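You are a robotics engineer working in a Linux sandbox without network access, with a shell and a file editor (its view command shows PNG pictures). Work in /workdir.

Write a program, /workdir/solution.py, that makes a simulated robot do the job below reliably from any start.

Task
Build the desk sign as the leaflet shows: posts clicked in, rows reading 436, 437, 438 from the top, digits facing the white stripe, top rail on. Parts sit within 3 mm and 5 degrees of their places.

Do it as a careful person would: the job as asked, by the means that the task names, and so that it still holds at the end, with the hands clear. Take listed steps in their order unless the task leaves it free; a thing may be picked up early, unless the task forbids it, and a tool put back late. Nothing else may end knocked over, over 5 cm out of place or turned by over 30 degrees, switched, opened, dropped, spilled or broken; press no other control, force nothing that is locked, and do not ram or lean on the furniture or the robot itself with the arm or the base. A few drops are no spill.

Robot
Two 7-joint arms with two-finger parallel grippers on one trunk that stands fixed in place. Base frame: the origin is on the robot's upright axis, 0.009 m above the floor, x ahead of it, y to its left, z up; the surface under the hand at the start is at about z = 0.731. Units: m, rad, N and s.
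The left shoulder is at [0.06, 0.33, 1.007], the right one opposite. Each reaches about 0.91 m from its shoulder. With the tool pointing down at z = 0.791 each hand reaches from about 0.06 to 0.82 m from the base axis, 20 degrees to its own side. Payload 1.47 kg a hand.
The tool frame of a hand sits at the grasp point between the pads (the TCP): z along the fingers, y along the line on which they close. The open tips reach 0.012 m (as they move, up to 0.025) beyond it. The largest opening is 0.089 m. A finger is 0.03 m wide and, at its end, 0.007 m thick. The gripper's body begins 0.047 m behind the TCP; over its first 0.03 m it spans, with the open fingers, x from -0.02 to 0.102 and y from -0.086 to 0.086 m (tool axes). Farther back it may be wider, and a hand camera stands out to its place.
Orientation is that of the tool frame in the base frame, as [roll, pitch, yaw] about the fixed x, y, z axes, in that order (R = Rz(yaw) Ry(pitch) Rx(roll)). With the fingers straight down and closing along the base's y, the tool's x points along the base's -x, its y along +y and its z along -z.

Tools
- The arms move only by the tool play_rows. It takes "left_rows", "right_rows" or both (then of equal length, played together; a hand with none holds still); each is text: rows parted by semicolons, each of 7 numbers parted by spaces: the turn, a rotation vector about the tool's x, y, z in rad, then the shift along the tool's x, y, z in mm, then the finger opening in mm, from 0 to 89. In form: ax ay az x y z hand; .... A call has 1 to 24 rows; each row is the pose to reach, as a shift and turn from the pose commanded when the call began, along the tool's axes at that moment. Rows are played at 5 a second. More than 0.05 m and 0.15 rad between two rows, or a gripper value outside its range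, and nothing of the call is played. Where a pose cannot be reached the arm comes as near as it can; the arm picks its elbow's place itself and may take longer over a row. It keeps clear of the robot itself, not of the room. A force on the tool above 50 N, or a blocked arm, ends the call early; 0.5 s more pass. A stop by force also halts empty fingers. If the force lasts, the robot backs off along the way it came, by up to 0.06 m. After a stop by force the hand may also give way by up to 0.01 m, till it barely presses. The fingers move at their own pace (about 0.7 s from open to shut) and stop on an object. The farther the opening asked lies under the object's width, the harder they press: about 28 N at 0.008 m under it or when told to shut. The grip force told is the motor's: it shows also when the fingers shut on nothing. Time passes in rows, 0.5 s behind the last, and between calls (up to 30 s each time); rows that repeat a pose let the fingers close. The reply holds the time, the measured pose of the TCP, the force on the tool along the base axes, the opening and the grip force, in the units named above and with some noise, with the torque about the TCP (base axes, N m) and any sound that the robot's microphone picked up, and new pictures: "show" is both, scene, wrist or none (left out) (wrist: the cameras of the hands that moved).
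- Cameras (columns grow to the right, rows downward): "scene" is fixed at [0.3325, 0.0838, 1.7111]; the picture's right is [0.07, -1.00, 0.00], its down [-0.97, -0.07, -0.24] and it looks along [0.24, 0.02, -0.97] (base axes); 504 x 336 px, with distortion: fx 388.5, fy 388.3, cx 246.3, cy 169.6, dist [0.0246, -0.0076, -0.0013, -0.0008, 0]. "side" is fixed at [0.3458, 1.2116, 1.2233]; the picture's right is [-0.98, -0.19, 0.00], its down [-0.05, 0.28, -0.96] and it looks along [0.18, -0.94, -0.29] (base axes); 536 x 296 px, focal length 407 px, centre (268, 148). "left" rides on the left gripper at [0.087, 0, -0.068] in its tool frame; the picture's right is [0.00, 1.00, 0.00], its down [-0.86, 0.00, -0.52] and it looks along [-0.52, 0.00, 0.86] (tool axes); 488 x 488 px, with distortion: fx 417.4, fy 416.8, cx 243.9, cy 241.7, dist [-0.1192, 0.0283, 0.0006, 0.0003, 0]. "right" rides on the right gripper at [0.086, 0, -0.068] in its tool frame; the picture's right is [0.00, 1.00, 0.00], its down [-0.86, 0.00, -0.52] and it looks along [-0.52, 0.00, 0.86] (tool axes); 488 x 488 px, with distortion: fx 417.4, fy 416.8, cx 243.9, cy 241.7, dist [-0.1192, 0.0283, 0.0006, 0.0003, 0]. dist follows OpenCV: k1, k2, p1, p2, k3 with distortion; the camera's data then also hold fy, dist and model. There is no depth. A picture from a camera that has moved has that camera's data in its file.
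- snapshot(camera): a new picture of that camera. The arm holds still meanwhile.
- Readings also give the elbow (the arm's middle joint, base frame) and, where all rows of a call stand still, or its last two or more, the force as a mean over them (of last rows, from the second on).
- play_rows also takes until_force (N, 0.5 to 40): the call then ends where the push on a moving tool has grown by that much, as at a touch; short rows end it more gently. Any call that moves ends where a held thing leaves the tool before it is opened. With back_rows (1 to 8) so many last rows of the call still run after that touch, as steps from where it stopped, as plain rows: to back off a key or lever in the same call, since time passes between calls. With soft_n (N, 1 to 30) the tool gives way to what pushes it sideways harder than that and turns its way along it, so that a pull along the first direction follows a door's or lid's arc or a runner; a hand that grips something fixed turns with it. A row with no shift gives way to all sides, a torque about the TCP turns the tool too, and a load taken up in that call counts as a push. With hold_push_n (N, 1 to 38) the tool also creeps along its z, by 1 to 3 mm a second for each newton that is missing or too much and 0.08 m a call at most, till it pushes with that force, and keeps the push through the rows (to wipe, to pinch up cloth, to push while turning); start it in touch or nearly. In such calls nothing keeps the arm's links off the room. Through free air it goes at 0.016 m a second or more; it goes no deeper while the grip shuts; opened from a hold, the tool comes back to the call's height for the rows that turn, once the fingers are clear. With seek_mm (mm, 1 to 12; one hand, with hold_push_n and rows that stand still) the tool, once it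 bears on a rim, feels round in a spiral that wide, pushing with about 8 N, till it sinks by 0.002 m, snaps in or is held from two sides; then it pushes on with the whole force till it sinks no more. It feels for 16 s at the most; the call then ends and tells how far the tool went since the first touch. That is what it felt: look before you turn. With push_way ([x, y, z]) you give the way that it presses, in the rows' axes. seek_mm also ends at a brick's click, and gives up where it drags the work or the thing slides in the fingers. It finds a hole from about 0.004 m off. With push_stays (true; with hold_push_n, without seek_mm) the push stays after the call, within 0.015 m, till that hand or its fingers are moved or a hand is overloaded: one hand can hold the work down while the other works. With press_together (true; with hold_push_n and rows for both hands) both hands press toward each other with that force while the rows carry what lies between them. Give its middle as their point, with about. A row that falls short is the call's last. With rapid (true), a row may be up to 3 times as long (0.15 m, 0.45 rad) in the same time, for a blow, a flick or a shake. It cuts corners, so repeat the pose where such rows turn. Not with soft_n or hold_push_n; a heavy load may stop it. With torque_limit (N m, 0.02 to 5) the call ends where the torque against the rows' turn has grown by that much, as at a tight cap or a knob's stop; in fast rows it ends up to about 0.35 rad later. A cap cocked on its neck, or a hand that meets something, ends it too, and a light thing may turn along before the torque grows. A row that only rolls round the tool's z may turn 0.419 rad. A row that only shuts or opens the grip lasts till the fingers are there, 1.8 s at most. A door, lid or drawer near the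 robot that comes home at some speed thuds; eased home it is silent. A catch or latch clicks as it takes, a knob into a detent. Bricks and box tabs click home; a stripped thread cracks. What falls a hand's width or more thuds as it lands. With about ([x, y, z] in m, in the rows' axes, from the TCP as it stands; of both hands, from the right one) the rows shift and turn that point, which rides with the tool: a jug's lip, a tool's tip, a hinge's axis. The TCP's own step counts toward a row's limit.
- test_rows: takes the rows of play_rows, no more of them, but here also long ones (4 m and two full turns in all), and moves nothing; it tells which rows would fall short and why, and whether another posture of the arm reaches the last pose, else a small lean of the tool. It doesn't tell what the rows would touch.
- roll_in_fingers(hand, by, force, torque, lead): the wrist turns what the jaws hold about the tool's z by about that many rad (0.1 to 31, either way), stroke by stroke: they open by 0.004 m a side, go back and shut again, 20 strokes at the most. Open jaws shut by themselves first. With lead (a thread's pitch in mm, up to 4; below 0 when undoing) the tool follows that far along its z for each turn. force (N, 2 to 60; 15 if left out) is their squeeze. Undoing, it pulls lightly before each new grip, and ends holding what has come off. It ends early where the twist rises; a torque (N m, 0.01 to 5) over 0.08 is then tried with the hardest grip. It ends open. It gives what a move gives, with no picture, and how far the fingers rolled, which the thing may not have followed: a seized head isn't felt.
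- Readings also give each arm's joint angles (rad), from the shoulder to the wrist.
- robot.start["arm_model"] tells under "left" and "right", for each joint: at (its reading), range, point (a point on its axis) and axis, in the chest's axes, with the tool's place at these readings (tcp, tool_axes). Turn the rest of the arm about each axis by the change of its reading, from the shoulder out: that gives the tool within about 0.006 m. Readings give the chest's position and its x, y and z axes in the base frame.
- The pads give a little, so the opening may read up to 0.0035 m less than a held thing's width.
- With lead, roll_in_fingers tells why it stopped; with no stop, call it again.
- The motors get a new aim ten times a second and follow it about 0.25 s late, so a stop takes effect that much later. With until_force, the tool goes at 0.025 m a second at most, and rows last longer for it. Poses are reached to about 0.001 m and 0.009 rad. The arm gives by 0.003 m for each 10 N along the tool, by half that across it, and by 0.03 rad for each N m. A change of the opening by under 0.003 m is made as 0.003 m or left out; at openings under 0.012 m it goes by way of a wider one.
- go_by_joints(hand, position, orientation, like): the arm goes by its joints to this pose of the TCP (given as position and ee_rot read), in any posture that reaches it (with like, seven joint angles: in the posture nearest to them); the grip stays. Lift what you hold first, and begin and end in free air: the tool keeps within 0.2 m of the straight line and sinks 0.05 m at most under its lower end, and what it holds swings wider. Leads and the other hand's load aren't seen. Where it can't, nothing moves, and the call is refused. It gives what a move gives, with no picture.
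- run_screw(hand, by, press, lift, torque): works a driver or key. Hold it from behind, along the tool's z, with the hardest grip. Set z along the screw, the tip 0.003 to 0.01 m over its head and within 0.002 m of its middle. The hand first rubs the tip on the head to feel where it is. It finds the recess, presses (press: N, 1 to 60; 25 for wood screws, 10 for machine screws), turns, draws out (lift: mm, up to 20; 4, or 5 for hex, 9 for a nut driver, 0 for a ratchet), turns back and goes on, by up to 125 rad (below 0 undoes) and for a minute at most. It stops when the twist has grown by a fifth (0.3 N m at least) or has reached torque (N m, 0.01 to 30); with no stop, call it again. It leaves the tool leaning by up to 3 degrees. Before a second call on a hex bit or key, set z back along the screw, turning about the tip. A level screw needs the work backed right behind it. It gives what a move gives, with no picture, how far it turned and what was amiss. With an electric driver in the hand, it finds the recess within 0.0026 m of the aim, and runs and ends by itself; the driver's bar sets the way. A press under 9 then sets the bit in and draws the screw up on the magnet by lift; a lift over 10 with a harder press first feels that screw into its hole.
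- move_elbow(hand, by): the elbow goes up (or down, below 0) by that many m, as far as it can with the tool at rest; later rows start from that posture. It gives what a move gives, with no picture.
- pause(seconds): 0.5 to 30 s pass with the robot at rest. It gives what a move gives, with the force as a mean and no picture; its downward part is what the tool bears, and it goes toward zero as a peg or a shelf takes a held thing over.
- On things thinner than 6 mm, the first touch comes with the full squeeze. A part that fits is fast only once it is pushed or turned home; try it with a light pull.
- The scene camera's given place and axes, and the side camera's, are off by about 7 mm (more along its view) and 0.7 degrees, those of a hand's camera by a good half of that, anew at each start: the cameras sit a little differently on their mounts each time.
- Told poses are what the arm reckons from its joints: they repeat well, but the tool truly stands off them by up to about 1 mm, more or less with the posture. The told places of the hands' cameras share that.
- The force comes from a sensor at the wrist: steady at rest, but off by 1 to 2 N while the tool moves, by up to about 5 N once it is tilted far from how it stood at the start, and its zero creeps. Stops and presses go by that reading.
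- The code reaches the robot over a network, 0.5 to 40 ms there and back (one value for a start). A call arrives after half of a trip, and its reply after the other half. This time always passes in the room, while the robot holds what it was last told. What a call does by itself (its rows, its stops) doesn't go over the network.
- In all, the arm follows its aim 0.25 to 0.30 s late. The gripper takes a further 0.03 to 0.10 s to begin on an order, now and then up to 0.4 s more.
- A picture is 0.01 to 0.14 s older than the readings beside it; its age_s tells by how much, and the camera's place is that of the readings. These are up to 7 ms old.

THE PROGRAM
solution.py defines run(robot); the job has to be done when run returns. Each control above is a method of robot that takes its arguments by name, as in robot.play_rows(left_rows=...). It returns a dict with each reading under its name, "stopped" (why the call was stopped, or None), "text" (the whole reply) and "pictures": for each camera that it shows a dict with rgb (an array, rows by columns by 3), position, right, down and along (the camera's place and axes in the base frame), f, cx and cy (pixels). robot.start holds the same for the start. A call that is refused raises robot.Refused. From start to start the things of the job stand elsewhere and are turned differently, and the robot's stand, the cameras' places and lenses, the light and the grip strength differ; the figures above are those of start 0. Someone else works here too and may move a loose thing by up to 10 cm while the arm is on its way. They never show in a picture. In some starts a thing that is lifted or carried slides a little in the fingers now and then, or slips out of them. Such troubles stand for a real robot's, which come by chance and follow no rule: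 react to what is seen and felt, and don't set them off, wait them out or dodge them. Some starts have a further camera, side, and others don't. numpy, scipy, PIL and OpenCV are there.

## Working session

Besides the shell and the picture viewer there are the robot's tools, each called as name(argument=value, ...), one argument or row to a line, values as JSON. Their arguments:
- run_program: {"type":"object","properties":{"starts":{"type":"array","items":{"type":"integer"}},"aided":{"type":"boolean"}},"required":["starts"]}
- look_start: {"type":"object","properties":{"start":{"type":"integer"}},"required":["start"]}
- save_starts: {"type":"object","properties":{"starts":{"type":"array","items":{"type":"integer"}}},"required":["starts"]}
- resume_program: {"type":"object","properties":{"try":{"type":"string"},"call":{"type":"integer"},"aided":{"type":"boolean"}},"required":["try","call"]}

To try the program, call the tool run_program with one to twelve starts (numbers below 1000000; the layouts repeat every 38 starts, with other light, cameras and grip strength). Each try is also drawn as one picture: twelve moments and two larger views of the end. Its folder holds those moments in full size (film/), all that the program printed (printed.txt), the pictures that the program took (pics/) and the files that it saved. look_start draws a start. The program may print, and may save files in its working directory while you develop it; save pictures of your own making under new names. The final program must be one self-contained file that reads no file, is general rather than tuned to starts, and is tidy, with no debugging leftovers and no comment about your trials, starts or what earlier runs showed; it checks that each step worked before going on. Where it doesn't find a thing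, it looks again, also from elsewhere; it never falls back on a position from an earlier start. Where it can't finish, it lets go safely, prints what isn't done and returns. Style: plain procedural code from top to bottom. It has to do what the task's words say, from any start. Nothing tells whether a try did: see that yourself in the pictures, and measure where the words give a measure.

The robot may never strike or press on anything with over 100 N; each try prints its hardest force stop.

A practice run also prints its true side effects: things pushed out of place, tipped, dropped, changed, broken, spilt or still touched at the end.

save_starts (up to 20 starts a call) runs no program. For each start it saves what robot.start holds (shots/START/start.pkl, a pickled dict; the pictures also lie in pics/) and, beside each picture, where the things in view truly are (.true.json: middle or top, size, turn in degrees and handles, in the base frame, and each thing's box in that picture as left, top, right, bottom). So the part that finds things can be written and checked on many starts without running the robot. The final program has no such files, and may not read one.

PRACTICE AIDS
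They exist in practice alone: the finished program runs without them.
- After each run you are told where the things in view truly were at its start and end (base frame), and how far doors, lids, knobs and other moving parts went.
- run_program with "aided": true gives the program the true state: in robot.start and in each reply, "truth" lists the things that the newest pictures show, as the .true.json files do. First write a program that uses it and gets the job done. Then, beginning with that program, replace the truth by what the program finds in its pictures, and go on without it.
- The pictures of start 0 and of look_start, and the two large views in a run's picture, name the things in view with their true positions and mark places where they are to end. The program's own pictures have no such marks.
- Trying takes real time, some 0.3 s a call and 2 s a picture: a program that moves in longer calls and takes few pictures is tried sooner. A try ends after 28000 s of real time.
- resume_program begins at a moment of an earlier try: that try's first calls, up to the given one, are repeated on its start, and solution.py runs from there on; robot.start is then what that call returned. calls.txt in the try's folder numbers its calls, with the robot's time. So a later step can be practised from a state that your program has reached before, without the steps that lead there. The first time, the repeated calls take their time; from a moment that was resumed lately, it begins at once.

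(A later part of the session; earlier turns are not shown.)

```bash
cd /workdir && cat src/g_find.py src/h_read.py src/i_plan.py
```

```text
# ---------------------------------------------------------------- finding the work

def foot_picture(pitch, scale):
    """The brightness pattern of the foot's top: dark, with the white stripe and the four sockets."""
    x, y = np.mgrid[36:-36:-pitch / 4, 108:-108:-pitch / 4] / scale - pitch / 8
    picture = np.where((np.abs(x) < 29) & (np.abs(y) < 95), 0, 0.15)
    picture[(np.abs(x + 22.3) < 3.2) & (np.abs(y) < 88)] = 1
    picture[(np.abs(x) < 6) & (np.abs(np.abs(np.abs(y) - 50) - 25) < 5)] = -0.6
    return cv2.resize(picture.astype(np.float32), None, fx=0.25, fy=0.25, interpolation=cv2.INTER_AREA)


def spot_foot(view):
    """The best match of the foot in one picture: how good it is (up to 1), its pose and its scale, at a guessed height."""
    pitch, best = 2.0, (-1, None, None)
    grid = np.mgrid[330:-330:-pitch, 450:-450:-pitch].transpose(1, 2, 0) * MM
    tone = np.log(view.image.mean(2) + 25)
    detail = lambda image: cv2.GaussianBlur(image, (0, 0), 0.8) - cv2.GaussianBlur(image, (0, 0), 5)
    templates = {scale: detail(foot_picture(pitch, scale)) for scale in np.arange(0.86, 1.17, 0.04)}
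    for yaw in np.arange(-36, 37, 1.5):
        plane = frame([0.62, 0.05, now.table + 0.03]) @ turn(Z, yaw)
        pixels = project(view, apply(plane, np.dstack([grid, 0 * grid[..., 0]])))
        from_above = (detail(sample(tone, pixels)) * inside(view, pixels)).astype(np.float32)
        energy = cv2.boxFilter(from_above ** 2, -1, templates[0.86].shape[::-1], anchor=(0, 0), normalize=False)
        for scale, template in templates.items():
            match = cv2.matchTemplate(from_above, template, cv2.TM_CCORR)
            match /= np.sqrt((template ** 2).sum() * (energy[:match.shape[0], :match.shape[1]] + 3))
            _, value, _, (column, row) = cv2.minMaxLoc(match)
            if value > best[0]:
                best = value, plane @ frame([*(grid[row, column] + (pitch / 2 - np.array([36, 108])) * MM), 0]), scale
    return best


def guess_foot(views):
    """The foot's pose and scale from where the sight lines to it meet; each view's camera is shifted to agree."""
    eyes = np.array([view.pose[:3, 3] for view in views])
    spots = np.array([view.spot[1] for view in views])
    rays = unit(spots[:, :3, 3] - eyes)
    across = np.eye(3) - rays[:, :, None] * rays[:, None]
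    weights = length(spots[:, :3, 3] - eyes)[:, None, None] ** -2
    level = 0.3 * np.outer(Z, Z)
    centre = np.linalg.solve((weights * across).sum(0) + level, (weights * across @ eyes[..., None]).sum(0)[:, 0] + level @ spots[0, :3, 3])
    for view, shift in zip(views, (across @ (centre - eyes)[..., None])[..., 0]):
        view.pose = frame(shift) @ view.pose
    scales = [view.spot[2] for view in views] * (eyes[:, 2] - centre[2]) / (eyes[:, 2] - spots[:, 2, 3])
    return frame(centre, Rotation.from_matrix(spots[:, :3, :3]).mean().as_matrix()), np.median(scales)


def note_colours(name, views):
    """The stripe gives a camera's white, the mat its measure of brightness."""
    stripe = [(-22.3, y, 0) for y in range(-80, 81, 4)]
    mat = list(itertools.product(range(-150, -40, 10), range(-100, 101, 10), [MAT]))
    tones = [[], []]
    for view in views:
        for found, points in zip(tones, (stripe, mat)):
            pixels = project(view, apply(now.foot, np.array(points) * MM * now.scale))
            found.extend(np.log(sample(view.image, pixels[None])[0] + 10)[inside(view, pixels) & (view.name == name)])
    now.white[name], now.mat_light[name] = np.percentile(tones[0], 70, axis=0), np.median(np.mean(tones[1], 1))


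def find_leaflet(leaflet, views):
    """The leaflet leans back behind the board; its lower edge on the table gives its place."""
    leaflet.pose = None
    grid = np.array(list(itertools.product(range(50, 260, 4), range(-160, 161, 40), range(-30, 31, 2))))
    seeds = on_board(0, 0, TABLE + 1) @ frame(np.c_[grid[:, :2] * MM, np.zeros(len(grid))]) @ turn(Z, grid[:, 2]) @ turn(Y, 30)
    wobble = lambda poses, twists: nudged(poses, twists * [0.003, 0.02, 0, 0, 0, 0.015])
    poses, values = climb(leaflet.shape, seeds, [clues(view, leaflet) for view in views], wobble, 40)
    if values[0] > 0.1:
        leaflet.pose = poses[0]


# ---------------------------------------------------------------- reading the tiles

GLYPHS = {                                              # 20 rows of 16 dots, 1.5 mm apart
    "2": "000007e01ff01ff83e7c3c3c003c0038007800f001f007c00f801f001e003ff83ffc3ffc3ff80000",
    "3": "000007e00ff81ff83e7c3c3c003c007803f803f003f8007c003c383c3c3c3e7c1ff80ff000800000",
    "4": "000000f801f801f803f803f807780f780e781c783c7838787ffe7ffe7ffe00780078007800300000",
    "5": "00001ff81ff83ff83c003c003c003ff03ff83ffc3c3c003c003c003c3c3c3ffc1ff80ff001c00000",
    "6": "000007e00ff01ff81e781c303c003de03ff03ff83e7c3c3c3c3c3c3c1c3c1f7c0ff80ff001c00000",
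    "7": "00003ffc3ffc3ffc003c0078007800f000e001e003c003c003800780078007800700070006000000",
    "8": "000007e01ff81ff83c3c3c3c3c3c1c781ff80ff01ff83c3c3c3c3c3c3c3c3c3c1ff80ff003c00000",
}


def tile_face(digit):
    """The print on a tile: the digit and the line under it."""
    face = np.zeros((24, 24), np.float32)
    face[:20, 4:20] = np.unpackbits(np.frombuffer(bytes.fromhex(GLYPHS[digit]), np.uint8)).reshape(20, 16)
    face[21:23, 3:21] = 0.7
    return cv2.GaussianBlur(face, (0, 0), 0.6).ravel()


def read_face(tile, pose, view):
    """The digit that the front of a tile at this pose shows best, how well (up to 1), and how much of it is in view."""
    z, y = np.mgrid[17.25:-18:-1.5, 17.25:-18:-1.5].reshape(2, -1)
    points = apply(pose, np.c_[np.full(len(z), -TILE[0] / 2), y, z] * MM * now.scale)
    eye = view.pose[:3, 3]
    shown = inside(view, project(view, points)) & ~hidden(eye, points, joined([scene_boxes(tile), view.arms]))
    if shown.mean() < 0.3 or unit(pose[:3, 3] - eye) @ pose[:3, 0] < 0.25:
        return None, 0.0, 0.0
    shifts = np.array(list(itertools.product([0], (-1, 0, 1), (-1, 0, 1)))) * 0.8 * MM @ pose[:3, :3].T
    tones = sample(view.image, project(view, points[shown] + shifts[:, None]))[..., :2].mean(2)
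    faces = np.array([tile_face(digit)[shown] for digit in GLYPHS])
    grain = 0.15 * tones.mean() + 3
    tones, faces = tones - tones.mean(1, keepdims=True), faces - faces.mean(1, keepdims=True)
    match = (unit(faces) @ tones.T / np.sqrt((tones ** 2 + grain ** 2).sum(1))).max(1)
    return list(GLYPHS)[match.argmax()], match.max(), shown.mean()


def orient(tile, views):
    """Turns a tile's frame so that its digit is upright on the front, or else so that a blank side is the back."""
    turns = np.concatenate([tile.shape.same, turn(X, 90) @ tile.shape.same])
    readings = [(*read_face(tile, tile.pose @ turned, view), turned) for turned in turns for view in views]
    digit, match, _, turned = max(readings, key=lambda reading: reading[1])
    if match > 0.7:
        tile.pose, tile.known = tile.pose @ turned, True
        return digit
    _, _, shown, turned = max(readings[:4 * len(views)], key=lambda reading: reading[2])
    if shown > 0.5:
        tile.pose = tile.pose @ turned @ turn(Z, 180)
    return None


# ---------------------------------------------------------------- choosing grasps

PLAY = 0.009            # how much wider than a part the fingers open
STANDOFF = 0.06         # how far a hand comes in and draws back along its fingers
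HAND_OVER = 9.0         # the cost of passing a part to the other hand
GRIP_SPANS = {"post": (-8, 8, -7, 7, 0, POST_SHOULDER), "tile": centred(TILE), "rail": centred(RAIL)}     # what the pads bear on


def finger_room(width):
    """The space that a hand takes at a part: shut on it, open, and drawn back."""
    wide = hand_boxes(width + PLAY)
    return joined([hand_boxes(width), wide] + [placed(frame(-back * Z), wide) for back in (STANDOFF / 2, STANDOFF)])


def grip_poses(kind, axes, points, angles, offsets):
    """Tool poses in a part's frame, and their widths. The fingers close along one of its axes and are turned about it by
    an angle; the middle of their tips lies off a point of the part by an offset (mm, along the tool's x and z).
    """
    widths, closing = np.ptp(np.reshape(GRIP_SPANS[kind], (3, 2)), axis=1)[axes] * MM * now.scale, np.eye(3)[axes]
    facing = np.stack([np.roll(closing, -1, 1), closing, np.roll(closing, 1, 1)], -1)
    tips = offsets * MM @ [X, Z] - np.outer(tip_depth(widths), Z)
    poses = frame(points * MM * now.scale, facing) @ turn(Y, angles) @ frame(tips)
    return np.concatenate([poses, poses @ turn(Z, 180)]), np.tile(widths, 2)


def sound_grips(kind, poses, widths, costs, least_area):
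    """Those grips that have enough of the pads (square mm) on the part, and the hand clear of it when it stands off."""
    span = np.reshape(GRIP_SPANS[kind], (3, 2)) * MM * now.scale
    pad = np.array(list(itertools.product(range(-11, 12, 2), [0], np.arange(-29.5, 0)))) * MM
    touching = apply(poses @ frame(np.outer(tip_depth(widths), Z)), pad)
    area = 2.0 * ((touching > span[:, 0]) & (touching < span[:, 1])).all(-1).sum(1)
    keep = area > least_area
    for width, (back, gap) in itertools.product(np.unique(widths), ((0, 0.002), (STANDOFF, 0.022))):
        palms = placed(poses[widths == width] @ frame(-back * Z), hand_boxes(width + PLAY))
        keep[widths == width] &= clearance(palms, blocks(span / MM)) > gap
    return SimpleNamespace(poses=poses[keep], widths=widths[keep], costs=costs[keep] + 200 / area[keep])


def build_grips():
    """The usual grips of each kind of part, from families of closing axis, points, depths and a cost for each point."""
    along_post, along_rail = [(0, 0, z) for z in (110, 95, 65, 35, 12)], [(0, y, 0) for y in range(-75, 76, 25)]
    families = {"post": [(axis, along_post, (4, 10), np.arange(5) * 0.2 + 0.3 * axis) for axis in (0, 1)],
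                "tile": [(0, [(0, 0, 10), (0, 0, -10), (0, 12, 0), (0, -12, 0)], [7], [0] * 4),
                         (1, [(0, 0, 13), (0, 0, 0), (0, 0, -13)], (0.7, 2), [1] * 3), (2, [(0, 0, 0)], (0.7, 2), [2])],
                "rail": [(axis, along_rail, (-3, 2, 6), np.abs(along_rail)[:, 1] / 30) for axis in (0, 2)]}
    now.grips = {}
    for kind in families:
        rows = np.array([(axis, *point, angle, 0, depth, cost) for axis, points, depths, costs in families[kind]
                         for point, cost in zip(points, costs) for depth in depths for angle in range(0, 360, 15)])
        poses, widths = grip_poses(kind, rows[:, 0].astype(int), rows[:, 1:4], rows[:, 4], rows[:, 5:7])
        now.grips[kind] = sound_grips(kind, poses, widths, np.tile(rows[:, 7], 2), 45)


def odd_grips(part, count=30000):
    """Grips for a part that lies awkwardly: any that have room there, if only with a corner of the pads."""
    span = np.reshape(GRIP_SPANS[part.kind], (3, 2))
    axes = now.random.choice(np.nonzero(np.ptp(span, axis=1) < 50)[0], count)
    points = np.where(np.eye(3)[axes], 0, now.random.uniform(*span.T, (count, 3)))
    poses, widths = grip_poses(part.kind, axes, points, now.random.uniform(0, 360, count), now.random.uniform((-11, 0), (11, 4), (count, 2)))
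    keep, obstacles = (part.pose @ poses)[:, 2, 2] < 0, scene_boxes(part)
    for width in np.unique(widths):
        chosen = keep & (widths == width)
        fingers = [boxes[:4] for boxes in hand_boxes(width + PLAY)]
        keep[chosen] = clearance(placed(part.pose @ poses[chosen], fingers), obstacles, 0.001) > 0.0004
    keep = now.random.permutation(np.nonzero(keep)[0])[:3000]
    off_middle = length(np.tile(points, (2, 1)) - span.mean(1))[keep] / 30
    return sound_grips(part.kind, poses[keep], widths[keep], off_middle, 18)


def finger_gaps(poses, widths, obstacles):
    """The least gap between the obstacles and a hand that takes or leaves a part at each pose."""
    gaps = np.zeros(len(poses))
    for width in np.unique(widths):
        gaps[widths == width] = clearance(placed(poses[widths == width], finger_room(width)), obstacles, 0.012)
    return gaps


def rate(poses, widths, obstacles):
    """For each hand, the cost of taking or leaving a part with the tool at each pose; infinite where it can't."""
    widths, tilt = np.broadcast_to(widths, len(poses)), np.degrees(np.arccos((-poses[:, 2, 2]).clip(-1, 1)))
    gaps, costs = np.zeros(len(poses)), {hand: np.full(len(poses), np.inf) for hand in HANDS}
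    gaps[tilt < 100] = finger_gaps(poses[tilt < 100], widths[tilt < 100], obstacles)
    free = np.nonzero(gaps > 0.0004)[0]
    if len(free):
        poses = poses[free]
        crowded = clearance(placed(poses @ frame(-STANDOFF * Z), hand_boxes(0.03)), surroundings()) < 0
        common = (tilt[free] / 45) ** 2 + 0.003 / (gaps[free] + 0.001) + 3 * crowded
        for hand in HANDS:
            angles, room = postures(hand, poses)
            for away in (poses @ frame(-STANDOFF * Z), raised(poses, 0.06)):
                room = np.minimum(room, postures(hand, away, angles)[1])
            possible = (room > 0.15) & (clearance(link_boxes(hand, angles), obstacles) > 0.01)
            costs[hand][free] = np.where(possible, common + 8 * np.maximum(0, 0.55 - room), np.inf)
    return costs


def place(part):
    return on_foot(*part.place)


def entry(part):
    """How far over its place a part is when it first meets what takes it."""
    heights = {"post": -POST_LOW, "tile": POST_TOP + TILE[2] / 2 - part.place[2], "rail": POST_TOP - POST_SHOULDER}
    return heights[part.kind] * MM * now.scale


def releases(part):
    """The poses in which the part may be let go, and their costs. A tile slides the rest of the way in its grooves."""
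    if part.kind == "tile":
        heights = np.maximum(entry(part) - np.array([62, 36, 30, 25, 20]) * MM * now.scale, 0.002)
        return raised(place(part), heights), np.array([0, 1, 1.3, 2, 4])
    return place(part) @ part.shape.same, np.zeros(len(part.shape.same))


def placing_costs(part, grasps, widths):
    """For each hand, the costs of putting the part in its place: a row for each release, a column for each grasp."""
    poses, extras = releases(part)
    costs = rate((poses[:, None] @ grasps).reshape(-1, 4, 4), np.tile(widths, len(poses)), scene_boxes(part))
    return {hand: costs[hand].reshape(len(poses), -1) + extras[:, None] for hand in HANDS}


def rank_grasps(part, grips, taking):
    """(cost, hand, grasp, width), the best first, from each hand's costs of taking the part by each of the grips.

    A grasp in which the part can't be placed counts with the cost of passing it on to the other hand.
    """
    placing, usual, options = placing_costs(part, grips.poses, grips.widths), now.grips[part.kind], []
    taking = {hand: costs + grips.costs + min(part.troubles, 2) * now.random.random(len(costs)) for hand, costs in taking.items()}
    for hand, costs in taking.items():
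        options += [(total, hand, k) for k, total in enumerate(costs + placing[hand].min(0)) if total < np.inf]
    if not options or min(options)[0] > HAND_OVER:
        placing = placing_costs(part, usual.poses, usual.widths)
        for hand, costs in taking.items():
            onward = np.minimum(placing[OTHER[hand]].min(0) + usual.costs, 20)
            useful = np.argsort(onward)[:60]
            for k in [k for k in np.argsort(costs)[:40] if costs[k] < np.inf]:
                fits = finger_gaps(usual.poses[useful], usual.widths[useful], placed(grips.poses[k], finger_room(grips.widths[k]))) > 0.003
                options.append((costs[k] + HAND_OVER + onward[useful][fits].min(initial=21), hand, k))
    return [(total, hand, grips.poses[k], grips.widths[k]) for total, hand, k in sorted(options)]


def ways_to_pick(part, grips):
    """The grasps by which the part can be taken where it lies, as rank_grasps gives them."""
    return rank_grasps(part, grips, rate(part.pose @ grips.poses, grips.widths, scene_boxes(part))) if len(grips.poses) else []


def in_the_air(part):
    """Poses of all sorts for a held part in the free air over the mat, and what they cost the hand that holds it."""
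    points = apply(now.board, np.array([(-110, y, 170) for y in (-130, -50, 30)] * 1000) * MM)
    poses = frame(points, Rotation.random(len(points), 0).as_matrix()) @ frame(-part.shape.middle)
    costs = air_costs(part, part.hand, poses @ np.linalg.inv(part.in_hand), part.width)
    return poses[costs < np.inf], costs[costs < np.inf]


def air_costs(part, hand, poses, width):
    """As rate, for a hand that is to come from its own side."""
    return rate(poses, width, scene_boxes(part))[hand] + 6 * np.maximum(0, SIDE[hand] * poses[:, 1, 2] + 0.3)
```

```bash
cd /workdir && cat src/j_look.py
```

```text
# ---------------------------------------------------------------- keeping track of the board and the parts

def add_part(kind, pose=None, digit=None):
    part = SimpleNamespace(number=next(now.counter), kind=kind, shape=now.shapes[kind], pose=pose, digit=digit, place=None,
                           seated=False, known=pose is not None, last=None, troubles=0)
    now.parts.append(part)
    return part


def parts_of(kind):
    return [part for part in now.parts if part.kind == kind]


def stock_board(pose, scale):
    """Sets the board up with a post in each holder and a tile in each slot, till the pictures tell otherwise."""
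    now.foot, now.board, now.scale, now.table, now.parts = pose, pose, scale, pose[2, 3] + TABLE * MM * scale, []
    build_shapes()
    for x, y in HOLDERS:
        add_part("post", on_board(x, y, HOLDER_TOP))
    for x, y in SLOTS:
        add_part("tile", on_board(x, y, MAT + TILE[2] / 2))


def shift_work(foot, board):
    """Gives the foot and the board new poses; the parts on each go along."""
    with_foot, with_board = foot @ np.linalg.inv(now.foot), board @ np.linalg.inv(now.board)
    now.foot, now.board = foot, board
    for part in now.parts:
        if part.pose is not None and part is not now.held and part.kind != "leaflet":
            part.pose = (with_foot if part.seated else with_board) @ part.pose


def board_point(x, y, z):
    return on_board(x, y, z)[:3, 3]


def sight_foot():
    """Views of the free hands, from high up, in which the foot was spotted. The scene camera tells where to look first."""
    for hand in HANDS:
        park(hand)
    match, pose, _ = spot_foot(photo("scene"))
    targets = [pose[:3, 3]] * bool(match > 0.5) + [np.array([0.6, y, now.table]) for y in (0.05, 0.25, -0.15)]
    views = []
    for target, hand in itertools.product(targets, free_hands()):
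        view = vantage(hand, target, 20 * SIDE[hand], 25, 0.46)
        park(hand)
        view.spot = spot_foot(view)
        views += [view] * bool(view.spot[0] > 0.6)
        if {view.name for view in views} == set(free_hands()):
            return views
    raise Trouble("the foot of the sign is not to be seen")


def calibrate(views, start):
    result = fit(views, start=start, calibrate=True)
    if result.board.share < 0.5:
        raise Trouble("the board does not fit the pictures")
    now.mount = result.mounts
    stock_board(result.board.pose, result.scale)
    for hand in HANDS:
        note_colours(hand, views)


def read_racks(views):
    """Reads the digits of the tiles in the racks; a slot that shows none is taken for empty."""
    for tile in parts_of("tile"):
        digit, match, _ = max((read_face(tile, tile.pose, view) for view in views), key=lambda reading: reading[1])
        tile.digit = digit if match > 0.7 else None
    now.parts = [part for part in now.parts if part.kind != "tile" or part.digit]


def survey():
    """Measures the board, the kit's scale and the cameras' mounts, reads the tiles and finds the leaflet."""
    far = sight_foot()
    stock_board(*guess_foot(far))
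    calibrate(far, 4)
    find_leaflet(add_part("leaflet"), far)
    near, racks = [], []
    for hand in HANDS:
        side = SIDE[hand]
        for point, bearing, slope, distance in (((-10, 60 * side, 0), 120, 15, 0.27), ((-20, 0, 0), -60, 30, 0.24), ((-20, 30 * side, 0), 35, 50, 0.25)):
            near.append(vantage(hand, board_point(*point), bearing * side, slope, distance))
            near[-1].spot = spot_foot(near[-1])
        racks.append(vantage(hand, board_point(-85, 200 * side, 0), 0, 52, 0.25))
        racks.append(vantage(hand, board_point(-90, 130 * side, MAT), 60 * side, 25, 0.4))
        park(hand)
    with_foot = far + [view for view in near if view.spot[0] > 0.6]
    for view in with_foot:
        view.pose = view.told @ now.mount[view.name]
    stock_board(*guess_foot(with_foot))
    calibrate(with_foot, 4)
    for view in racks:
        view.pose = view.told @ now.mount[view.name]
    calibrate(with_foot + racks, 3)
    read_racks(racks)
    find_leaflet(add_part("leaflet"), far + racks[1::2])
    build_grips()
    return far + racks[1::2]


def adopt(result):
    """Takes the poses of the foot and the board from a fit, as far as it found their outlines."""
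    shift_work(*(fitted.pose if fitted.share > 0.55 and fitted.seen > 60 else pose
                 for fitted, pose in ((result.foot, now.foot), (result.board, now.board))))


def track(views):
    """Follows small shifts of the foot and the board, and looks for the foot anew if these views don't show it."""
    result = max((fit(views, start=start) for start in (6, 2)), key=lambda result: result.foot.merit + result.board.merit)
    adopt(result)
    if result.foot.share < 0.35 and result.foot.seen > 150:
        refind_foot()


def refind_foot():
    """Finds the foot from high up; it may have been moved, alone or with the board. A pose that does not fit is not kept."""
    views, before, results = sight_foot(), (now.foot, now.board), []
    spotted_at = guess_foot(views)[0]
    spotted_at[2, 3] = now.foot[2, 3]
    for foot, board in (before, (spotted_at, now.board), (spotted_at, spotted_at @ np.linalg.inv(now.foot) @ now.board)):
        shift_work(foot, board)
        for view in views:
            view.pose = view.told @ now.mount[view.name]
        results.append(fit(views))
    shift_work(*before)
    adopt(max(results, key=lambda result: result.foot.share + result.board.share))
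    raise Trouble("the foot had to be looked for")


def look(target, bearing, slope, distance, must_see=None):
    """A view of the target by the nearer free hand, or else by the other; the bearing counts toward that hand's side."""
    hands = sorted(free_hands(), key=lambda hand: -SIDE[hand] * target[1])
    for hand in hands:
        try:
            if OTHER[hand] in hands:
                park(OTHER[hand])
            return vantage(hand, target, bearing * SIDE[hand], slope, distance, must_see)
        except Trouble:
            if hand == hands[-1]:
                raise


def look_round(target, bearings, slope, distance, must_see=None):
    """Views of a target from several sides, in which the foot and the board are checked at once."""
    views = []
    for bearing in bearings:
        try:
            views.append(look(target, bearing, slope, distance, must_see))
        except Trouble as trouble:
            print("looking round: %s" % trouble)
    if len(views) < 2:
        raise Trouble("the cameras can't get at it")
    track(views)
    return views


def front_views(part):
    return look_round(on_foot(0, part.place[1], 60)[:3, 3], (40, -10), 55, 0.25)


def confirm(part, pose):
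    """Looks closely at a likely pose and keeps what is found there, if it is the part."""
    middle = apply(pose, part.shape.middle)
    views = look_round(middle, (-30, 30, 90), 35, 0.2 if part.kind == "tile" else 0.24, apply(pose, part.shape.core))
    check_racks(views)
    merit, share, pose = search(part, views, middle, [pose])[0]
    if share < 0.6 or merit < 10:
        return False
    part.pose, part.known = pose, False
    if part.kind == "tile" and orient(part, views) not in (None, part.digit):
        add_part("tile", part.pose)
        part.pose = None
    return part.pose is not None


def seen_in_place(part, views):
    """Whether the views show the part in its sockets, grooves or pegs; if so, its pose is set."""
    part.pose = None
    track(views)
    if part.kind == "tile":
        poses = raised(place(part), np.arange(0, entry(part) - 0.01, 0.002))
        readings = [(*read_face(part, pose, view), pose) for pose in poses for view in views]
        digit, match, _, pose = max(readings, key=lambda reading: reading[1])
        found = digit == part.digit and match > 0.7
    else:
        sizes = (0.4, 0.4, 2), (2, 2, 1)
        seeds = about_own_axes(*sizes)(raised(place(part), entry(part) / 4)[None], now.random.normal(size=(600, 6)))
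        pose = climb(part.shape, seeds, [clues(view, part) for view in views], about_own_axes(*sizes), 30, 1)[0][0]
        fitted = fit(views, part, pose, spread((1, 1, 4), 3), 2).part
        pose, offset = fitted.pose, difference(fitted.pose, place(part))
        found = fitted.share > 0.5 and length(offset[:2]) < 0.002 and offset[2] < entry(part)
    part.pose = pose if found else None
    return found


def spotted(part, views):
    """Whether one of the two likeliest places in these views turns out to hold the part."""
    likely = [pose for merit, _, pose in search(part, views, None, [] if part.last is None else [part.last]) if merit > 0]
    elsewhere = [pose for pose in likely if length((pose - likely[0])[:3, 3]) > 0.03]
    return any(confirm(part, pose) for pose in likely[:1] + elsewhere[:1])


def find(part, views=()):
    """Looks for a part: in the views at hand, in its place and below where it was last, then farther and farther off."""
    now.parts = [other for other in now.parts if other.kind != "tile" or other.digit]
    if views and spotted(part, views):
        return
    targets = [board_point(x, y, MAT) for x in (-130, 50) for y in (110, -110, 320, -320)]
    if part.last is not None:
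        below = np.append(apply(part.last, part.shape.middle)[:2], targets[0][2])
        if length((below - place(part)[:3, 3])[:2]) < 0.03 and seen_in_place(part, front_views(part)):
            return
        targets = [below] + sorted(targets, key=lambda target: length(target - below))
    for target in targets:
        behind = apply(np.linalg.inv(now.board), target)[0] > 0
        views = look_round(target, (10, 60, 110) if behind else (-30, 30, 90), 18 if behind else 28, 0.34)
        check_racks(views)
        if spotted(part, views):
            return
    part.troubles += 4
    raise Trouble("it is not to be seen")


def squared(pose, pad):
    """The nearest pose in which a part lies flat between the pads, and midway."""
    local = np.linalg.inv(pad) @ pose
    k = np.abs(local[1, :3]).argmax()
    local = frame(rotation=spin(np.cross(local[:3, k] * np.sign(local[1, k]), Y))) @ local
    return pad @ frame(-local[1, 3] * Y) @ local


def fit_in_hand(part, pose, pad, views):
    """Fits a held part from a pose; it may shift along the pads and turn on them, and little else."""
    pose, axes, give = squared(pose, pad), pad[:3, :3].T, 0.1 if part.width < 0.01 else 0.5
    to_pad = np.block([[axes, axes @ np.cross(np.eye(3), pad[:3, 3] - pose[:3, 3]).T], [np.zeros((3, 3)), axes]])
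    return fit(views, part, pose, to_pad.T @ spread((2, 0.5, 2), (give, 2, give)) @ to_pad, 2)


def measure(part, views):
    """Finds how the held part sits in the fingers, where it may have slid, and how the foot stands to it."""
    track(views)
    pad, expected = pads(part.hand, part.width), part.pose
    slide = lambda poses, twists: pad @ nudged(np.eye(4), twists * [0.0025, 0.0004, 0.0025, 0.006, 0.04, 0.006]) @ np.linalg.inv(pad) @ poses
    twists = now.random.normal(size=(12000, 6)) * [6 if part.kind == "rail" else 3, 0, 5, 0, 4, 0] * now.random.random((12000, 1)) ** 0.3
    evidence, results = [clues(view, part) for view in views], [fit_in_hand(part, expected, pad, views)]
    for variant in expected @ part.shape.alike[:None if part.kind == "post" and not part.known else 1]:
        likely = distinct(part.shape, climb(part.shape, slide(variant, twists), evidence, slide, 60, 1)[0], 3)
        results += [fit_in_hand(part, pose, pad, views) for pose in likely]
    best = max(results, key=lambda result: result.part.merit).part.pose
    lengthwise = frame(np.outer((-5, -2.5, 2.5, 5), MM * (Y if part.kind == "rail" else Z)))
    results += [fit_in_hand(part, pose, pad, views) for pose in best @ lengthwise]
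    result = max(results, key=lambda result: result.part.merit + (result is results[0]))
    adopt(result)
    if result.part.share < 0.4:
        raise Trouble("it can't be made out in the fingers")
    part.pose = result.part.pose
    if part.kind == "tile" and not part.known:
        orient(part, views)
    part.in_hand = np.linalg.inv(tool(part.hand)) @ part.pose
```

```bash
cd /workdir && cat src/k_work.py src/l_main.py z_dev.py
```

```text
# ---------------------------------------------------------------- the work

# The force (N) and the stride (m) of the first push on a part, and of later ones.
PUSHES = {"post": ((38, 0.003), (40, 0.007)), "tile": ((8, 0.003), (12, 0.003)), "rail": ((15, 0.003), (35, 0.003))}


def close_in(hand, part, grasp, width):
    """From the stand-off to the grasp, feeling its way, and shuts the fingers on the part."""
    goal = part.pose @ grasp
    move(hand, goal @ frame(-0.015 * Z), 0.005, until_force=6)
    if not slide_to(hand, goal, goal[:3, 2], 4):
        short = (goal[:3, 3] - tool(hand)[:3, 3]) @ goal[:3, 2]
        move(hand, tool(hand) @ frame(-(0.03 if short > 0.003 else 0.003) * Z), 0.01)
        if short > 0.003:
            lose(part, "the fingers met something on the way to it")
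    grip(hand, 0)
    if not -0.0045 < opening(hand) - width < 0.003:
        grip(hand, max(width, opening(hand)) + PLAY)
        move(hand, tool(hand) @ frame(-STANDOFF * Z), 0.01, until_force=10)
        lose(part, "the fingers did not close on it")
    in_hand = np.linalg.inv(tool(hand)) @ squared(part.pose, pads(hand, width))
    part.hand, part.in_hand, part.width, part.gripped, now.held = hand, in_hand, width, opening(hand), part


def slide_to(hand, goal, direction, limit):
    """Lines up with the goal, then goes to it along the direction in short rows; tells whether it met nothing."""
    ahead = (goal[:3, 3] - tool(hand)[:3, 3]) @ direction
    return follow(hand, line(frame(-ahead * direction) @ goal, goal, int(abs(ahead) / 0.002) + 1), until_force=limit)


def let_go(hand, width):
    grip(hand, width + PLAY)
    move(hand, tool(hand) @ frame(-STANDOFF * Z), 0.005, until_force=10)


def pick(part):
    """Takes a part where it lies, after a last look from just above it, and lifts it."""
    options = ways_to_pick(part, now.grips[part.kind])
    if not options or options[0][0] > 2 * HAND_OVER:
        options = sorted(options + ways_to_pick(part, odd_grips(part)), key=lambda option: option[0])
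    if not options or options[0][0] > 4 * HAND_OVER:
        drag(part)
        lose(part, "it had to be drawn clear")
    _, hand, grasp, width = options[0]
    park(OTHER[hand])
    now.gap[hand] = width + PLAY
    travel(hand, part.pose @ grasp @ frame(-STANDOFF * Z))
    fitted = fit([photo(hand)], part, part.pose, spread((2, 2, 0.5), (1, 1, 1.5)), 3).part
    if fitted.share < 0.45 or length(difference(fitted.pose, part.pose)[:3]) > 0.005:
        lose(part, "it is not where it was")
    part.pose = fitted.pose
    close_in(hand, part, grasp, width)
    if not move(hand, raised(tool(hand), 0.025), 0.005):
        raise Trouble("it does not lift")


def read_in_hand(tile):
    """Shows the front of a held tile to the other hand's camera."""
    watcher = OTHER[tile.hand]
    poses, costs = in_the_air(tile)
    costs += 8 * (poses[:, :3, 0] @ unit(np.array([-0.4, SIDE[watcher], 0.4])))
    park(watcher)
    travel(tile.hand, poses[costs.argmin()] @ np.linalg.inv(tile.in_hand))
    front = -tile.pose[:3, 0]
    bearing, slope = np.degrees([np.arctan2(front[1], -front[0]), np.arccos(front[2])])
    measure(tile, [vantage(watcher, tile.pose[:3, 3], bearing, min(slope, 65), 0.2), photo(tile.hand)])
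    if not tile.known:
        tile.in_hand = tile.in_hand @ turn(Z, 180)
        raise Trouble("its digit can't be read")


def hand_over(part):
    """Passes the held part to the other hand, in the air over the mat."""
    giver, taker, grips, held_by = part.hand, OTHER[part.hand], now.grips[part.kind], part.width
    fits = finger_gaps(grips.poses, grips.widths, placed(np.linalg.inv(part.in_hand), finger_room(held_by))) > 0.003
    poses, costs = in_the_air(part)
    meetings = []
    for total, _, grasp, width in rank_grasps(part, grips, {taker: np.where(fits, 0, np.inf)})[:12]:
        together = total + costs + air_costs(part, taker, poses @ grasp, width)
        meetings += [(together[k], poses[k], grasp, width) for k in np.argsort(together)[:1] if together[k] < np.inf]
    if not meetings:
        raise Trouble("the other hand can't take it over")
    _, pose, grasp, width = min(meetings, key=lambda meeting: meeting[0])
    park(taker)
    travel(giver, pose @ np.linalg.inv(part.in_hand))
    now.gap[taker] = width + PLAY
    travel(taker, part.pose @ grasp @ frame(-STANDOFF * Z))
    before = part.pose
    measure(part, [photo(taker), photo(giver)])
    if length(difference(part.pose, before) * [1, 1, 1, 0.04, 0.04, 0.04]) > 0.007:
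        raise Trouble("it sits otherwise in the fingers than was planned")
    close_in(taker, part, grasp, width)
    let_go(giver, held_by)
    park(giver)


def best_release(part, reluctance=0.5):
    """The pose in which the held part is best let go, or None if its hand can't bring it there as it is held."""
    poses, costs = releases(part)[0], placing_costs(part, np.linalg.inv(part.in_hand)[None], [part.width])[part.hand][:, 0]
    return poses[np.argmin(costs + reluctance * length(difference(poses, part.pose)[:, 3:]))] if costs.min() < 20 else None


def insert(part):
    """Lines the held part up over its place under both hands' cameras, lets it in and lets go."""
    hand, watcher = part.hand, OTHER[part.hand]
    over = lambda release, gap: raised(release, place(part)[2, 3] + entry(part) + gap - release[2, 3])
    park(watcher)
    travel(hand, over(best_release(part), 0.028) @ np.linalg.inv(part.in_hand))
    mouth = on_foot(*part.place[:2], {"post": 25, "tile": POST_SHOULDER - 15, "rail": part.place[2] - 15}[part.kind])[:3, 3]
    bearing = SIDE[watcher] * (15 + 40 * abs(tool(hand)[:3, 1] @ now.foot[:3, 1]))
    view = vantage(watcher, mouth, bearing, 60, 0.24, apply(part.pose, part.shape.edges[::6, 0]), part.pose[2, 3] - best_release(part)[2, 3])
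    offset, misses = np.zeros(3), 0
    for _ in range(10):
        measure(part, [view or photo(watcher), photo(hand)])
        view, release = None, best_release(part, 5)
        error = None if release is None else difference(part.pose, over(release, 0.004))
        if release is None or length(error[3:]) > 0.5:
            raise Trouble("it sits otherwise in the fingers than was planned")
        if length(error[:3]) > 0.002 or length(error[3:]) > 0.015:
            if not move(hand, over(release, 0.004) @ np.linalg.inv(part.in_hand), 0.004, until_force=5):
                move(hand, raised(tool(hand), 0.01), 0.005)
            continue
        tip = apply(part.pose, part.shape.middle) + (part.pose[:3, 2] * (POST_LOW - 57.5) * MM if part.kind == "post" else 0)
        shift = np.append((release[:3, 3] - tip)[:2], release[2, 3] - part.pose[2, 3] - 0.002 * (part.kind != "tile"))
        slide_to(hand, frame(shift + offset) @ tool(hand), -Z, 6)
        depth = place(part)[2, 3] + entry(part) - part.pose[2, 3]
        if depth > {"post": 0.008, "tile": 0.017, "rail": 0.003}[part.kind]:
            now.held = None
            let_go(hand, part.width)
            return [photo(watcher), photo(hand)]
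        move(hand, raised(tool(hand), depth + 0.005), 0.004)
        misses += 1
        offset = spin(2.4 * misses * Z) @ X * 0.0006 * np.sqrt(misses - 1)
    raise Trouble("it does not go in")


def poise(part, start, ends, end_costs=0.0):
    """Brings shut finger tips over a point on top of a part, so that they can go on to the best of the ends.

    Returns the hand, its pose less the point, and that end. Where the hand has to lean to get there, its fingers stay
    a little apart, so that a post's peg catches between them.
    """
    yaws, leans = np.array(list(itertools.product(range(0, 360, 15), range(-24, 25, 4)))).T
    stances = frame(rotation=now.foot[:3, :3]) @ turn(Z, yaws) @ turn(X, leans) @ turn(Y, 180) @ frame(-tip_depth(0) * Z)
    costs = rate((frame(np.vstack([start, ends]) + 0.003 * Z)[:, None] @ stances).reshape(-1, 4, 4), 0.0, scene_boxes(part))
    for hand in HANDS:
        costs[hand] = costs[hand].reshape(-1, len(stances))
        costs[hand] = np.maximum(costs[hand][0], costs[hand][1:]) + np.reshape(end_costs, (-1, 1)) + np.abs(leans) / 10
        costs[hand] += 0.3 * length(difference(stances, tool(hand))[:, 3:]) + 2 * length(tool(hand)[:2, 3] - start[:2])
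    hand = min(HANDS, key=lambda hand: costs[hand].min())
    if costs[hand].min() == np.inf:
        raise Trouble("no finger tip can get at it")
    j, k = np.unravel_index(costs[hand].argmin(), costs[hand].shape)
    poses, other = frame([ends[j], start, start + 0.06 * Z]) @ stances[k], arm_boxes(OTHER[hand])
    if min(*clearance(placed(poses, hand_boxes(0)), other), *clearance(link_boxes(hand, postures(hand, poses)[0]), other)) < 0.03:
        park(OTHER[hand])
    now.gap[hand] = 0.003 * bool(leans[k])
    travel(hand, frame(start + 0.02 * Z) @ stances[k])
    grip(hand, now.gap[hand])
    return hand, stances[k], ends[j]


def press(part, limit, stride):
    """Pushes a part from above with the finger tips, stride by stride, till it clicks or takes the limit's force."""
    top = {"post": POST_TOP, "tile": TILE[2] / 2, "rail": RAIL[2] / 2}[part.kind] * MM * now.scale * Z
    start = apply(part.pose, top)
    hand, stance, end = poise(part, start, [apply(place(part), top)])
    unloaded, pushed = force(hand), np.zeros(3)
    slide_to(hand, frame(np.append(start[:2], end[2] - 0.003)) @ stance, -Z, 3)
    for _ in range(18):
        load = force(hand) - unloaded
        if now.clicked or load[2] > limit:
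            break
        sideways = (((frame(end) @ stance)[:3, 3] - tool(hand)[:3, 3]) * 0.7 + load * 0.25 * MM).clip(-0.0015, 0.0015)
        step = np.append(sideways[:2], -stride)
        pushed += step
        if not play(hand, frame(step @ tool(hand)[:3, :3])[None]):
            pushed[:] = 0
            break
    play(hand, frame(np.outer((0.25, 0.5, 0.75, 1), -pushed) @ tool(hand)[:3, :3]))
    for height in (0.005, 0.055):
        move(hand, raised(tool(hand), height))


def drag(part):
    """Draws a part that no grasp has room for toward freer ground, with the finger tips on top of it."""
    obstacles, grips, middle = scene_boxes(part), now.grips[part.kind], apply(part.pose, part.shape.middle)
    shifts = turn(Z, np.arange(0, 360, 15))[:, None, :3, 0] @ now.board[:3, :3].T * np.arange(0, 0.085, 0.01)[:, None]
    gaps = clearance(placed(frame(shifts) @ part.pose, part.shape.boxes), obstacles).reshape(shifts.shape[:2])
    shifts = shifts[:, 2::2][np.logical_and.accumulate(gaps > min(0, gaps[0, 0]) - 0.001, 1)[:, 2::2]]
    if not len(shifts):
        raise Trouble("it is wedged in")
    steep = np.argsort((part.pose @ grips.poses)[:, 2, 2])[:30]
    room = [finger_gaps(frame(shift) @ part.pose @ grips.poses[steep], grips.widths[steep], obstacles) > 0 for shift in shifts]
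    costs = 10 / (1 + np.sum(room, 1)) + 10 * length(shifts) + 10 * length(middle + shifts - board_point(-90, 0, MAT))
    best = np.argsort(costs + part.troubles * now.random.random(len(costs)) / 2)[:8]
    upward = middle + np.outer(np.arange(0, 0.08, 0.0005), Z)
    top = upward[hidden(middle + Z, upward, placed(part.pose, part.shape.boxes))][-1]
    hand, stance, end = poise(part, top, top + shifts[best], costs[best])
    slide_to(hand, frame(top - 0.005 * Z) @ stance, -Z, 3)
    move(hand, raised(tool(hand), -0.005))
    move(hand, frame(end - top) @ tool(hand), 0.004, until_force=15)
    move(hand, raised(tool(hand), 0.04), 0.01)


def height_over_place(part):
    return part.pose[2, 3] - place(part)[2, 3]


def stands_in_place(part):
    """Whether the part is known to be in its socket, in its grooves or on its pegs, home or not."""
    offset = difference(part.pose, place(part))
    return length(offset[:2]) < 0.002 and -0.003 < offset[2] < entry(part) and length(offset[3:]) < 0.15


def bring(part):
    """Takes a part from wherever it is to its place and lets go of it; returns views of it there."""
    if now.held is None:
        pick(part)
    if part.kind == "tile" and not part.known:
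        read_in_hand(part)
    for _ in range(3):
        if best_release(part) is not None:
            now.clicked = False
            return insert(part)
        hand_over(part)
    raise Trouble("no grasp suits its place")


def check_place(part, views):
    """Makes sure that a part is in its place: by these views, or else by looking for it."""
    part.last = part.pose
    if not seen_in_place(part, views):
        find(part)
    if not stands_in_place(part):
        raise Trouble("it is not in its place")


def settle(part):
    """Gets a part that stands in its place all the way home, and checks that."""
    if part.kind == "tile" and height_over_place(part) < 0.0025:
        return
    if part.kind == "tile" or not now.clicked:
        now.clicked = False
        press(part, *PUSHES[part.kind][part.pressed])
        part.pressed = True
        check_place(part, [photo(name) for name in HANDS])
    if height_over_place(part) > 0.0025 or (part.kind == "post" and not now.clicked):
        raise Trouble("it has not gone home")


def stand_back():
    """Parks both hands, so that the next go starts afresh."""
    for hand in HANDS:
        try:
            park(hand)
        except Trouble as trouble:
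            print("standing back: %s" % trouble)


def install(part, spot, name):
    """Gets one part to its place, whatever state it is in, and looks again after each trouble."""
    part.place, part.troubles, part.pressed, now.clicked = spot, 0, False, False
    while part.troubles < 9:
        try:
            if now.held is None and part.pose is None:
                find(part)
            if now.held is not None or not stands_in_place(part):
                check_place(part, bring(part))
            if spot[2] >= 0:                            # part of the sign, not just laid on the mat
                settle(part)
                part.pose, part.seated = place(part), True
            return
        except Trouble as trouble:
            print("%s: %s" % (name, trouble))
            part.troubles += 1
            stand_back()
    raise Trouble("%s is not in" % name)


def make_plan(rail):
    """The leaflet's steps: a part, its place on the board, and a name."""
    plan = [(parts_of("post")[k], (0, SOCKETS[k], 0), "post %d" % (k + 1)) for k in (1, 0, 2, 3)]
    unused = parts_of("tile")
    for row, digits in enumerate(ROWS):
        for column, digit in enumerate(digits):
            spot = (0, SOCKETS[column] - 25, (row + 0.5) * TILE[2])
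            fitting = [tile for tile in unused if tile.digit == digit]
            tile = min(fitting, key=lambda tile: length(tile.pose[:3, 3] - board_point(*spot))) if fitting else add_part("tile", digit=digit)
            unused = [other for other in unused if other is not tile]
            plan.append((tile, spot, "the %s of %s" % (digit, digits)))
    return plan + [(rail, (0, 0, POST_SHOULDER + RAIL[2] / 2), "the top rail")]


def rail_shut_in(plan):
    """Whether the sign, once it stands, would keep the hands from the rail."""
    rail, poses = plan[-1][0], [part.pose for part, _, _ in plan]
    for part, spot, _ in plan[:-1]:
        part.pose = on_foot(*spot)
    rail.place = plan[-1][1]
    options = ways_to_pick(rail, now.grips["rail"])
    for (part, _, _), pose in zip(plan, poses):
        part.pose = pose
    return not options or options[0][0] > HAND_OVER


def begin(robot):
    now.robot, now.readings, now.clicked = robot, robot.start, False
    now.foot, now.board, now.table, now.parts, now.held, now.album = None, None, 0.731, [], None, []
    now.random, now.counter = np.random.default_rng(0), itertools.count()
    now.gap, now.mount = {hand: OPEN for hand in HANDS}, {hand: np.eye(4) for hand in HANDS}
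    now.white, now.mat_light = {}, {}
    now.camera = {hand: np.linalg.inv(tool(hand)) @ camera_pose(robot.start["pictures"][hand]) for hand in HANDS}
    for hand in HANDS:
        go_home(hand)


def persist(name, action, *arguments):
    """Has a few goes at something that may not work out at once."""
    for _ in range(3):
        try:
            return action(*arguments)
        except Trouble as trouble:
            print("%s: %s" % (name, trouble))
    raise Trouble("%s did not work out" % name)


def put_down(part):
    """Lays the held part on the mat, where that is freest."""
    spots = apply(now.board, np.array(list(itertools.product((-130, -100, -70), range(-90, 91, 30), [MAT]))) * MM * now.scale)
    points = apply(part.pose, part.shape.hull[:, 0])
    poses = frame(spots - np.append(points[:, :2].mean(0), points[:, 2].min()) + 0.02 * Z) @ tool(part.hand)
    gaps = clearance(placed(poses, carried_boxes(part.hand)), scene_boxes(part))
    travel(part.hand, poses[np.argmax(gaps + 0.05 * postures(part.hand, poses)[1].clip(-1, 0.2))])
    slide_to(part.hand, raised(tool(part.hand), -0.025), -Z, 3)
    now.held = None
    let_go(part.hand, part.width)


def withdraw():
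    """Lets go of what is still held and takes both hands clear of the work."""
    steps = [("putting a part down", put_down, now.held)] * (now.held is not None)
    for step in steps + [("taking the %s hand clear" % hand, park, hand) for hand in HANDS]:
        try:
            persist(*step)
        except Trouble as trouble:
            print("%s." % trouble)


def run(robot):
    begin(robot)
    plan = []
    try:
        views = persist("finding the work", survey)
        rail = add_part("rail")
        plan = make_plan(rail)
        persist("finding the rail", find, rail, views)
        remember(views)
        if rail_shut_in(plan):
            install(rail, (-100, 0, MAT + RAIL[2] / 2), "the rail, out of the way")
        for step in plan:
            install(*step)
        print("The sign is built.")
    except Trouble as trouble:
        print("Giving up: %s." % trouble)
        print("Not done: %s." % (", ".join(name for part, _, name in plan if not part.seated) or "the whole sign"))
    withdraw()


# ---------------------------------------------------------------- development only
import pickle, time, os, traceback, copy
np.set_printoptions(precision=1, suppress=True, linewidth=220)
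DEV = SimpleNamespace(log=open("log.txt", "w"), n=0, truth={}, calls=0, depth=0)
def say(*a):
    print("%6.1f c%d" % (now.readings["t"], DEV.calls), " " * DEV.depth, *a, file=DEV.log, flush=True)
def ov(pose):
    """board-frame position (mm) and rotation vector (deg)"""
    d = difference(np.linalg.inv(now.foot) @ pose, np.eye(4))
    return np.r_[d[:3] * 1000, np.degrees(d[3:])]
def dump(tag, **extra):
    DEV.n += 1
    state = {k: v for k, v in vars(now).items() if k not in ("robot", "counter", "grips", "readings", "album")}
    state["readings"] = {k: v for k, v in now.readings.items() if k != "pictures"}
    def pack(v):
        d = dict(vars(v)); d["image"] = v.png; d.pop("png"); return d
    if "views" in extra: extra["views"] = [pack(v) for v in extra["views"]]
    pickle.dump(dict(state=state, truth=DEV.truth, start={k: v for k, v in now.robot.start.items() if k != "pictures"}, **extra), open("d%03d_%s.pkl" % (DEV.n, tag), "wb"))
    return "d%03d" % DEV.n
def truth_of(part):
    if part.pose is None: return ""
    word = part.kind if part.kind != "tile" else dict(zip("2345678", "two three four five six seven eight".split())).get(part.digit, "tile") + " tile"
    c = apply(part.pose, part.shape.middle)
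    T = [t for t in DEV.truth.values() if word in t["name"]]
    if not T: return ""
    t = min(T, key=lambda t: length(t["centre"] - c))
    return "est-true %s tilt %s" % ((c - t["centre"]) * 1000, t["tilt"])
_note = note
def note(reply):
    DEV.calls += 1; DEV.fresh = False
    extra = [l[:110] for l in reply["text"].split("\n") if not l.startswith(("left_", "right_", "chest", "t:", "stops so", "truth", "picture", "left joints", "right joints")) and l.strip()]
    now.readings = reply
    if extra: say("reply", extra, *[force(h) for h in HANDS])
    return _note(reply)
_photo = photo
def photo(name):
    robot = now.robot
    reply = robot.snapshot(camera=name); DEV.calls += 1
    if not getattr(DEV, "fresh", False): DEV.truth = {}
    DEV.fresh = True
    DEV.truth.update({(t["name"], tuple(t["centre"])): t for t in reply.get("truth") or []})
    now.robot = SimpleNamespace(start=robot.start, snapshot=lambda camera: reply)
    view = _photo(name); now.robot = robot
    view.png = cv2.imencode(".png", reply["pictures"][name]["rgb"])[1].tobytes()
    return view
def traced(name, before=None, after=None):
    inner = globals()[name]
    def outer(*a, **k):
        t0 = time.process_time(); pre = before(*a, **k) if before else ""
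        if pre is not None: say(">" + name, pre)
        DEV.depth += 1
        try: r = inner(*a, **k)
        except Trouble as e:
            say("!" + name, e); raise
        finally: DEV.depth -= 1
        if after: say("<" + name, after(r, *a, **k), "cpu %.1f" % (time.process_time() - t0))
        return r
    globals()[name] = outer
_fit = fit
def fit(*a, **k):
    DEV.fits = getattr(DEV, "fits", [])[-40:] + [_fit(*a, **k)]
    if len(a[0]) == 1 and len(a) > 1 and DEV.fits[-1].part.share < 0.6: say("weak look", round(DEV.fits[-1].part.share, 2), dump("pick", views=a[0], part=now.parts.index(a[1])))
    return DEV.fits[-1]
def _pre_measure(part, views):
    DEV.before = part.pose; DEV.fits = []; DEV.tag = dump("measure", views=views, part=now.parts.index(part))
def _post_measure(r, part, views):
    d = difference(np.linalg.inv(tool(part.hand)) @ part.pose, np.linalg.inv(tool(part.hand)) @ DEV.before)
    return "%s foot %s moved %s at %s fits %s %s" % (DEV.tag, (difference(now.foot, DEV.foot0) * [1000, 1000, 1000, 57, 57, 57])[[0, 1, 5]], np.r_[d[:3] * 1000, np.degrees(d[3:])], ov(part.pose), [(round(f.part.merit), round(float(f.part.share), 2)) for f in DEV.fits[2:3] + [max(DEV.fits[2:], key=lambda f: f.part.merit)]], truth_of(part))
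traced("measure", _pre_measure, _post_measure)
traced("install", lambda part, spot, name: "==== " + name, lambda r, part, spot, name: truth_of(part))
traced("survey", None, lambda r: setattr(DEV, "foot0", now.foot) or "%s board %s scale %.3f mounts %s digits %s leaflet %s" % (dump("survey", views=r), now.board[:3, 3] * 1000, now.scale, [difference(now.mount[h], np.eye(4)) * 1000 for h in HANDS], [t.digit for t in parts_of("tile")], [l.pose is not None and ov(l.pose) for l in parts_of("leaflet")]))
traced("calibrate", lambda views, start: None, lambda r, views, start: round(DEV.fits[-1].board.share, 2))
traced("rank_grasps", lambda *a: None, lambda r, *a: [(round(float(c), 1), h, (g[:3, 3] * 1000).round(), g[:3, 2].round(2).tolist(), g[:3, 0].round(2).tolist()) for c, h, g, w in r[:1]])
traced("close_in", lambda hand, part, grasp, width: "%s look %s %s %s" % (hand, round(DEV.fits[-1].part.share * 100), ov(part.pose), truth_of(part)), lambda r, hand, part, g, width: "width %.1f of %.1f" % (part.gripped * 1000, width * 1000))
traced("slide_to", lambda *a: None, lambda r, hand, goal, d, l: "%s left %s F %s" % (r, difference(goal, tool(hand)) * 1000, force(hand)))
traced("search", lambda part, views, near=None, hunches=(): dump("search", views=views, part=now.parts.index(part), near=near, hunches=hunches) + (" far" if near is None else " near"), lambda r, *a: [(round(m), round(float(s), 2), ov(p).round()) for m, s, p in r[:3]])
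traced("seen_in_place", lambda part, views: dump("seen", views=views, part=now.parts.index(part)) and None, lambda r, part, views: "d%03d %s %s %s %s" % (DEV.n, r, part.pose is not None and ov(part.pose), part.kind != "tile" and round(DEV.fits[-1].part.share * 100), truth_of(part)))
traced("find", lambda part, *a: part.kind, lambda r, part, *a: "%s known %s %s" % (ov(part.pose), part.known, truth_of(part)))
traced("press", lambda *a: "", lambda r, *a: "clicked %s gaps %s tilts %s" % (now.clicked, list(now.gap.values()), [round(np.degrees(np.arccos(-tool(h)[2, 2]))) for h in HANDS]))
for _n in ("hand_over", "read_in_hand", "sight_foot"): traced(_n, lambda *a: "")
_play = play
def play(hand, steps, gap=None, **k):
    r = _play(hand, steps, gap, **k)
    if len(steps) == 1 and gap is None and not k: say("step", hand, ov(tool(hand))[:3], force(hand))
    return r
_run = run
def run(robot):
    try: _run(robot)
    except Exception:
        traceback.print_exc(); traceback.print_exc(file=DEV.log); dump("crash")
    say("end"); print("t", now.readings["t"], "calls", DEV.calls)
_route = route
def route(hand, goal, posture):
    r = _route(hand, goal, posture)
    if r is None: say("no route", hand, goal[:3,3]*1000, dump("route", hand=hand, goal=goal, posture=posture))
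    return r
traced("bring", lambda part: None)
traced("settle", lambda part: None)

_check_racks = check_racks
def check_racks(views):
    before = {id(p): p.pose for p in now.parts}; _check_racks(views)
    for p in now.parts:
        if p.pose is not before[id(p)]: say("leaning", p.digit, ov(p.pose), truth_of(p))
traced("drag", lambda part: "")
traced("poise", lambda *a: None, lambda r, part, start, *a: "%s shift %s" % (r[0], (r[2] - start) @ now.foot[:3, :3] * 1000))
traced("odd_grips", lambda *a: None, lambda r, *a: len(r.poses))
```

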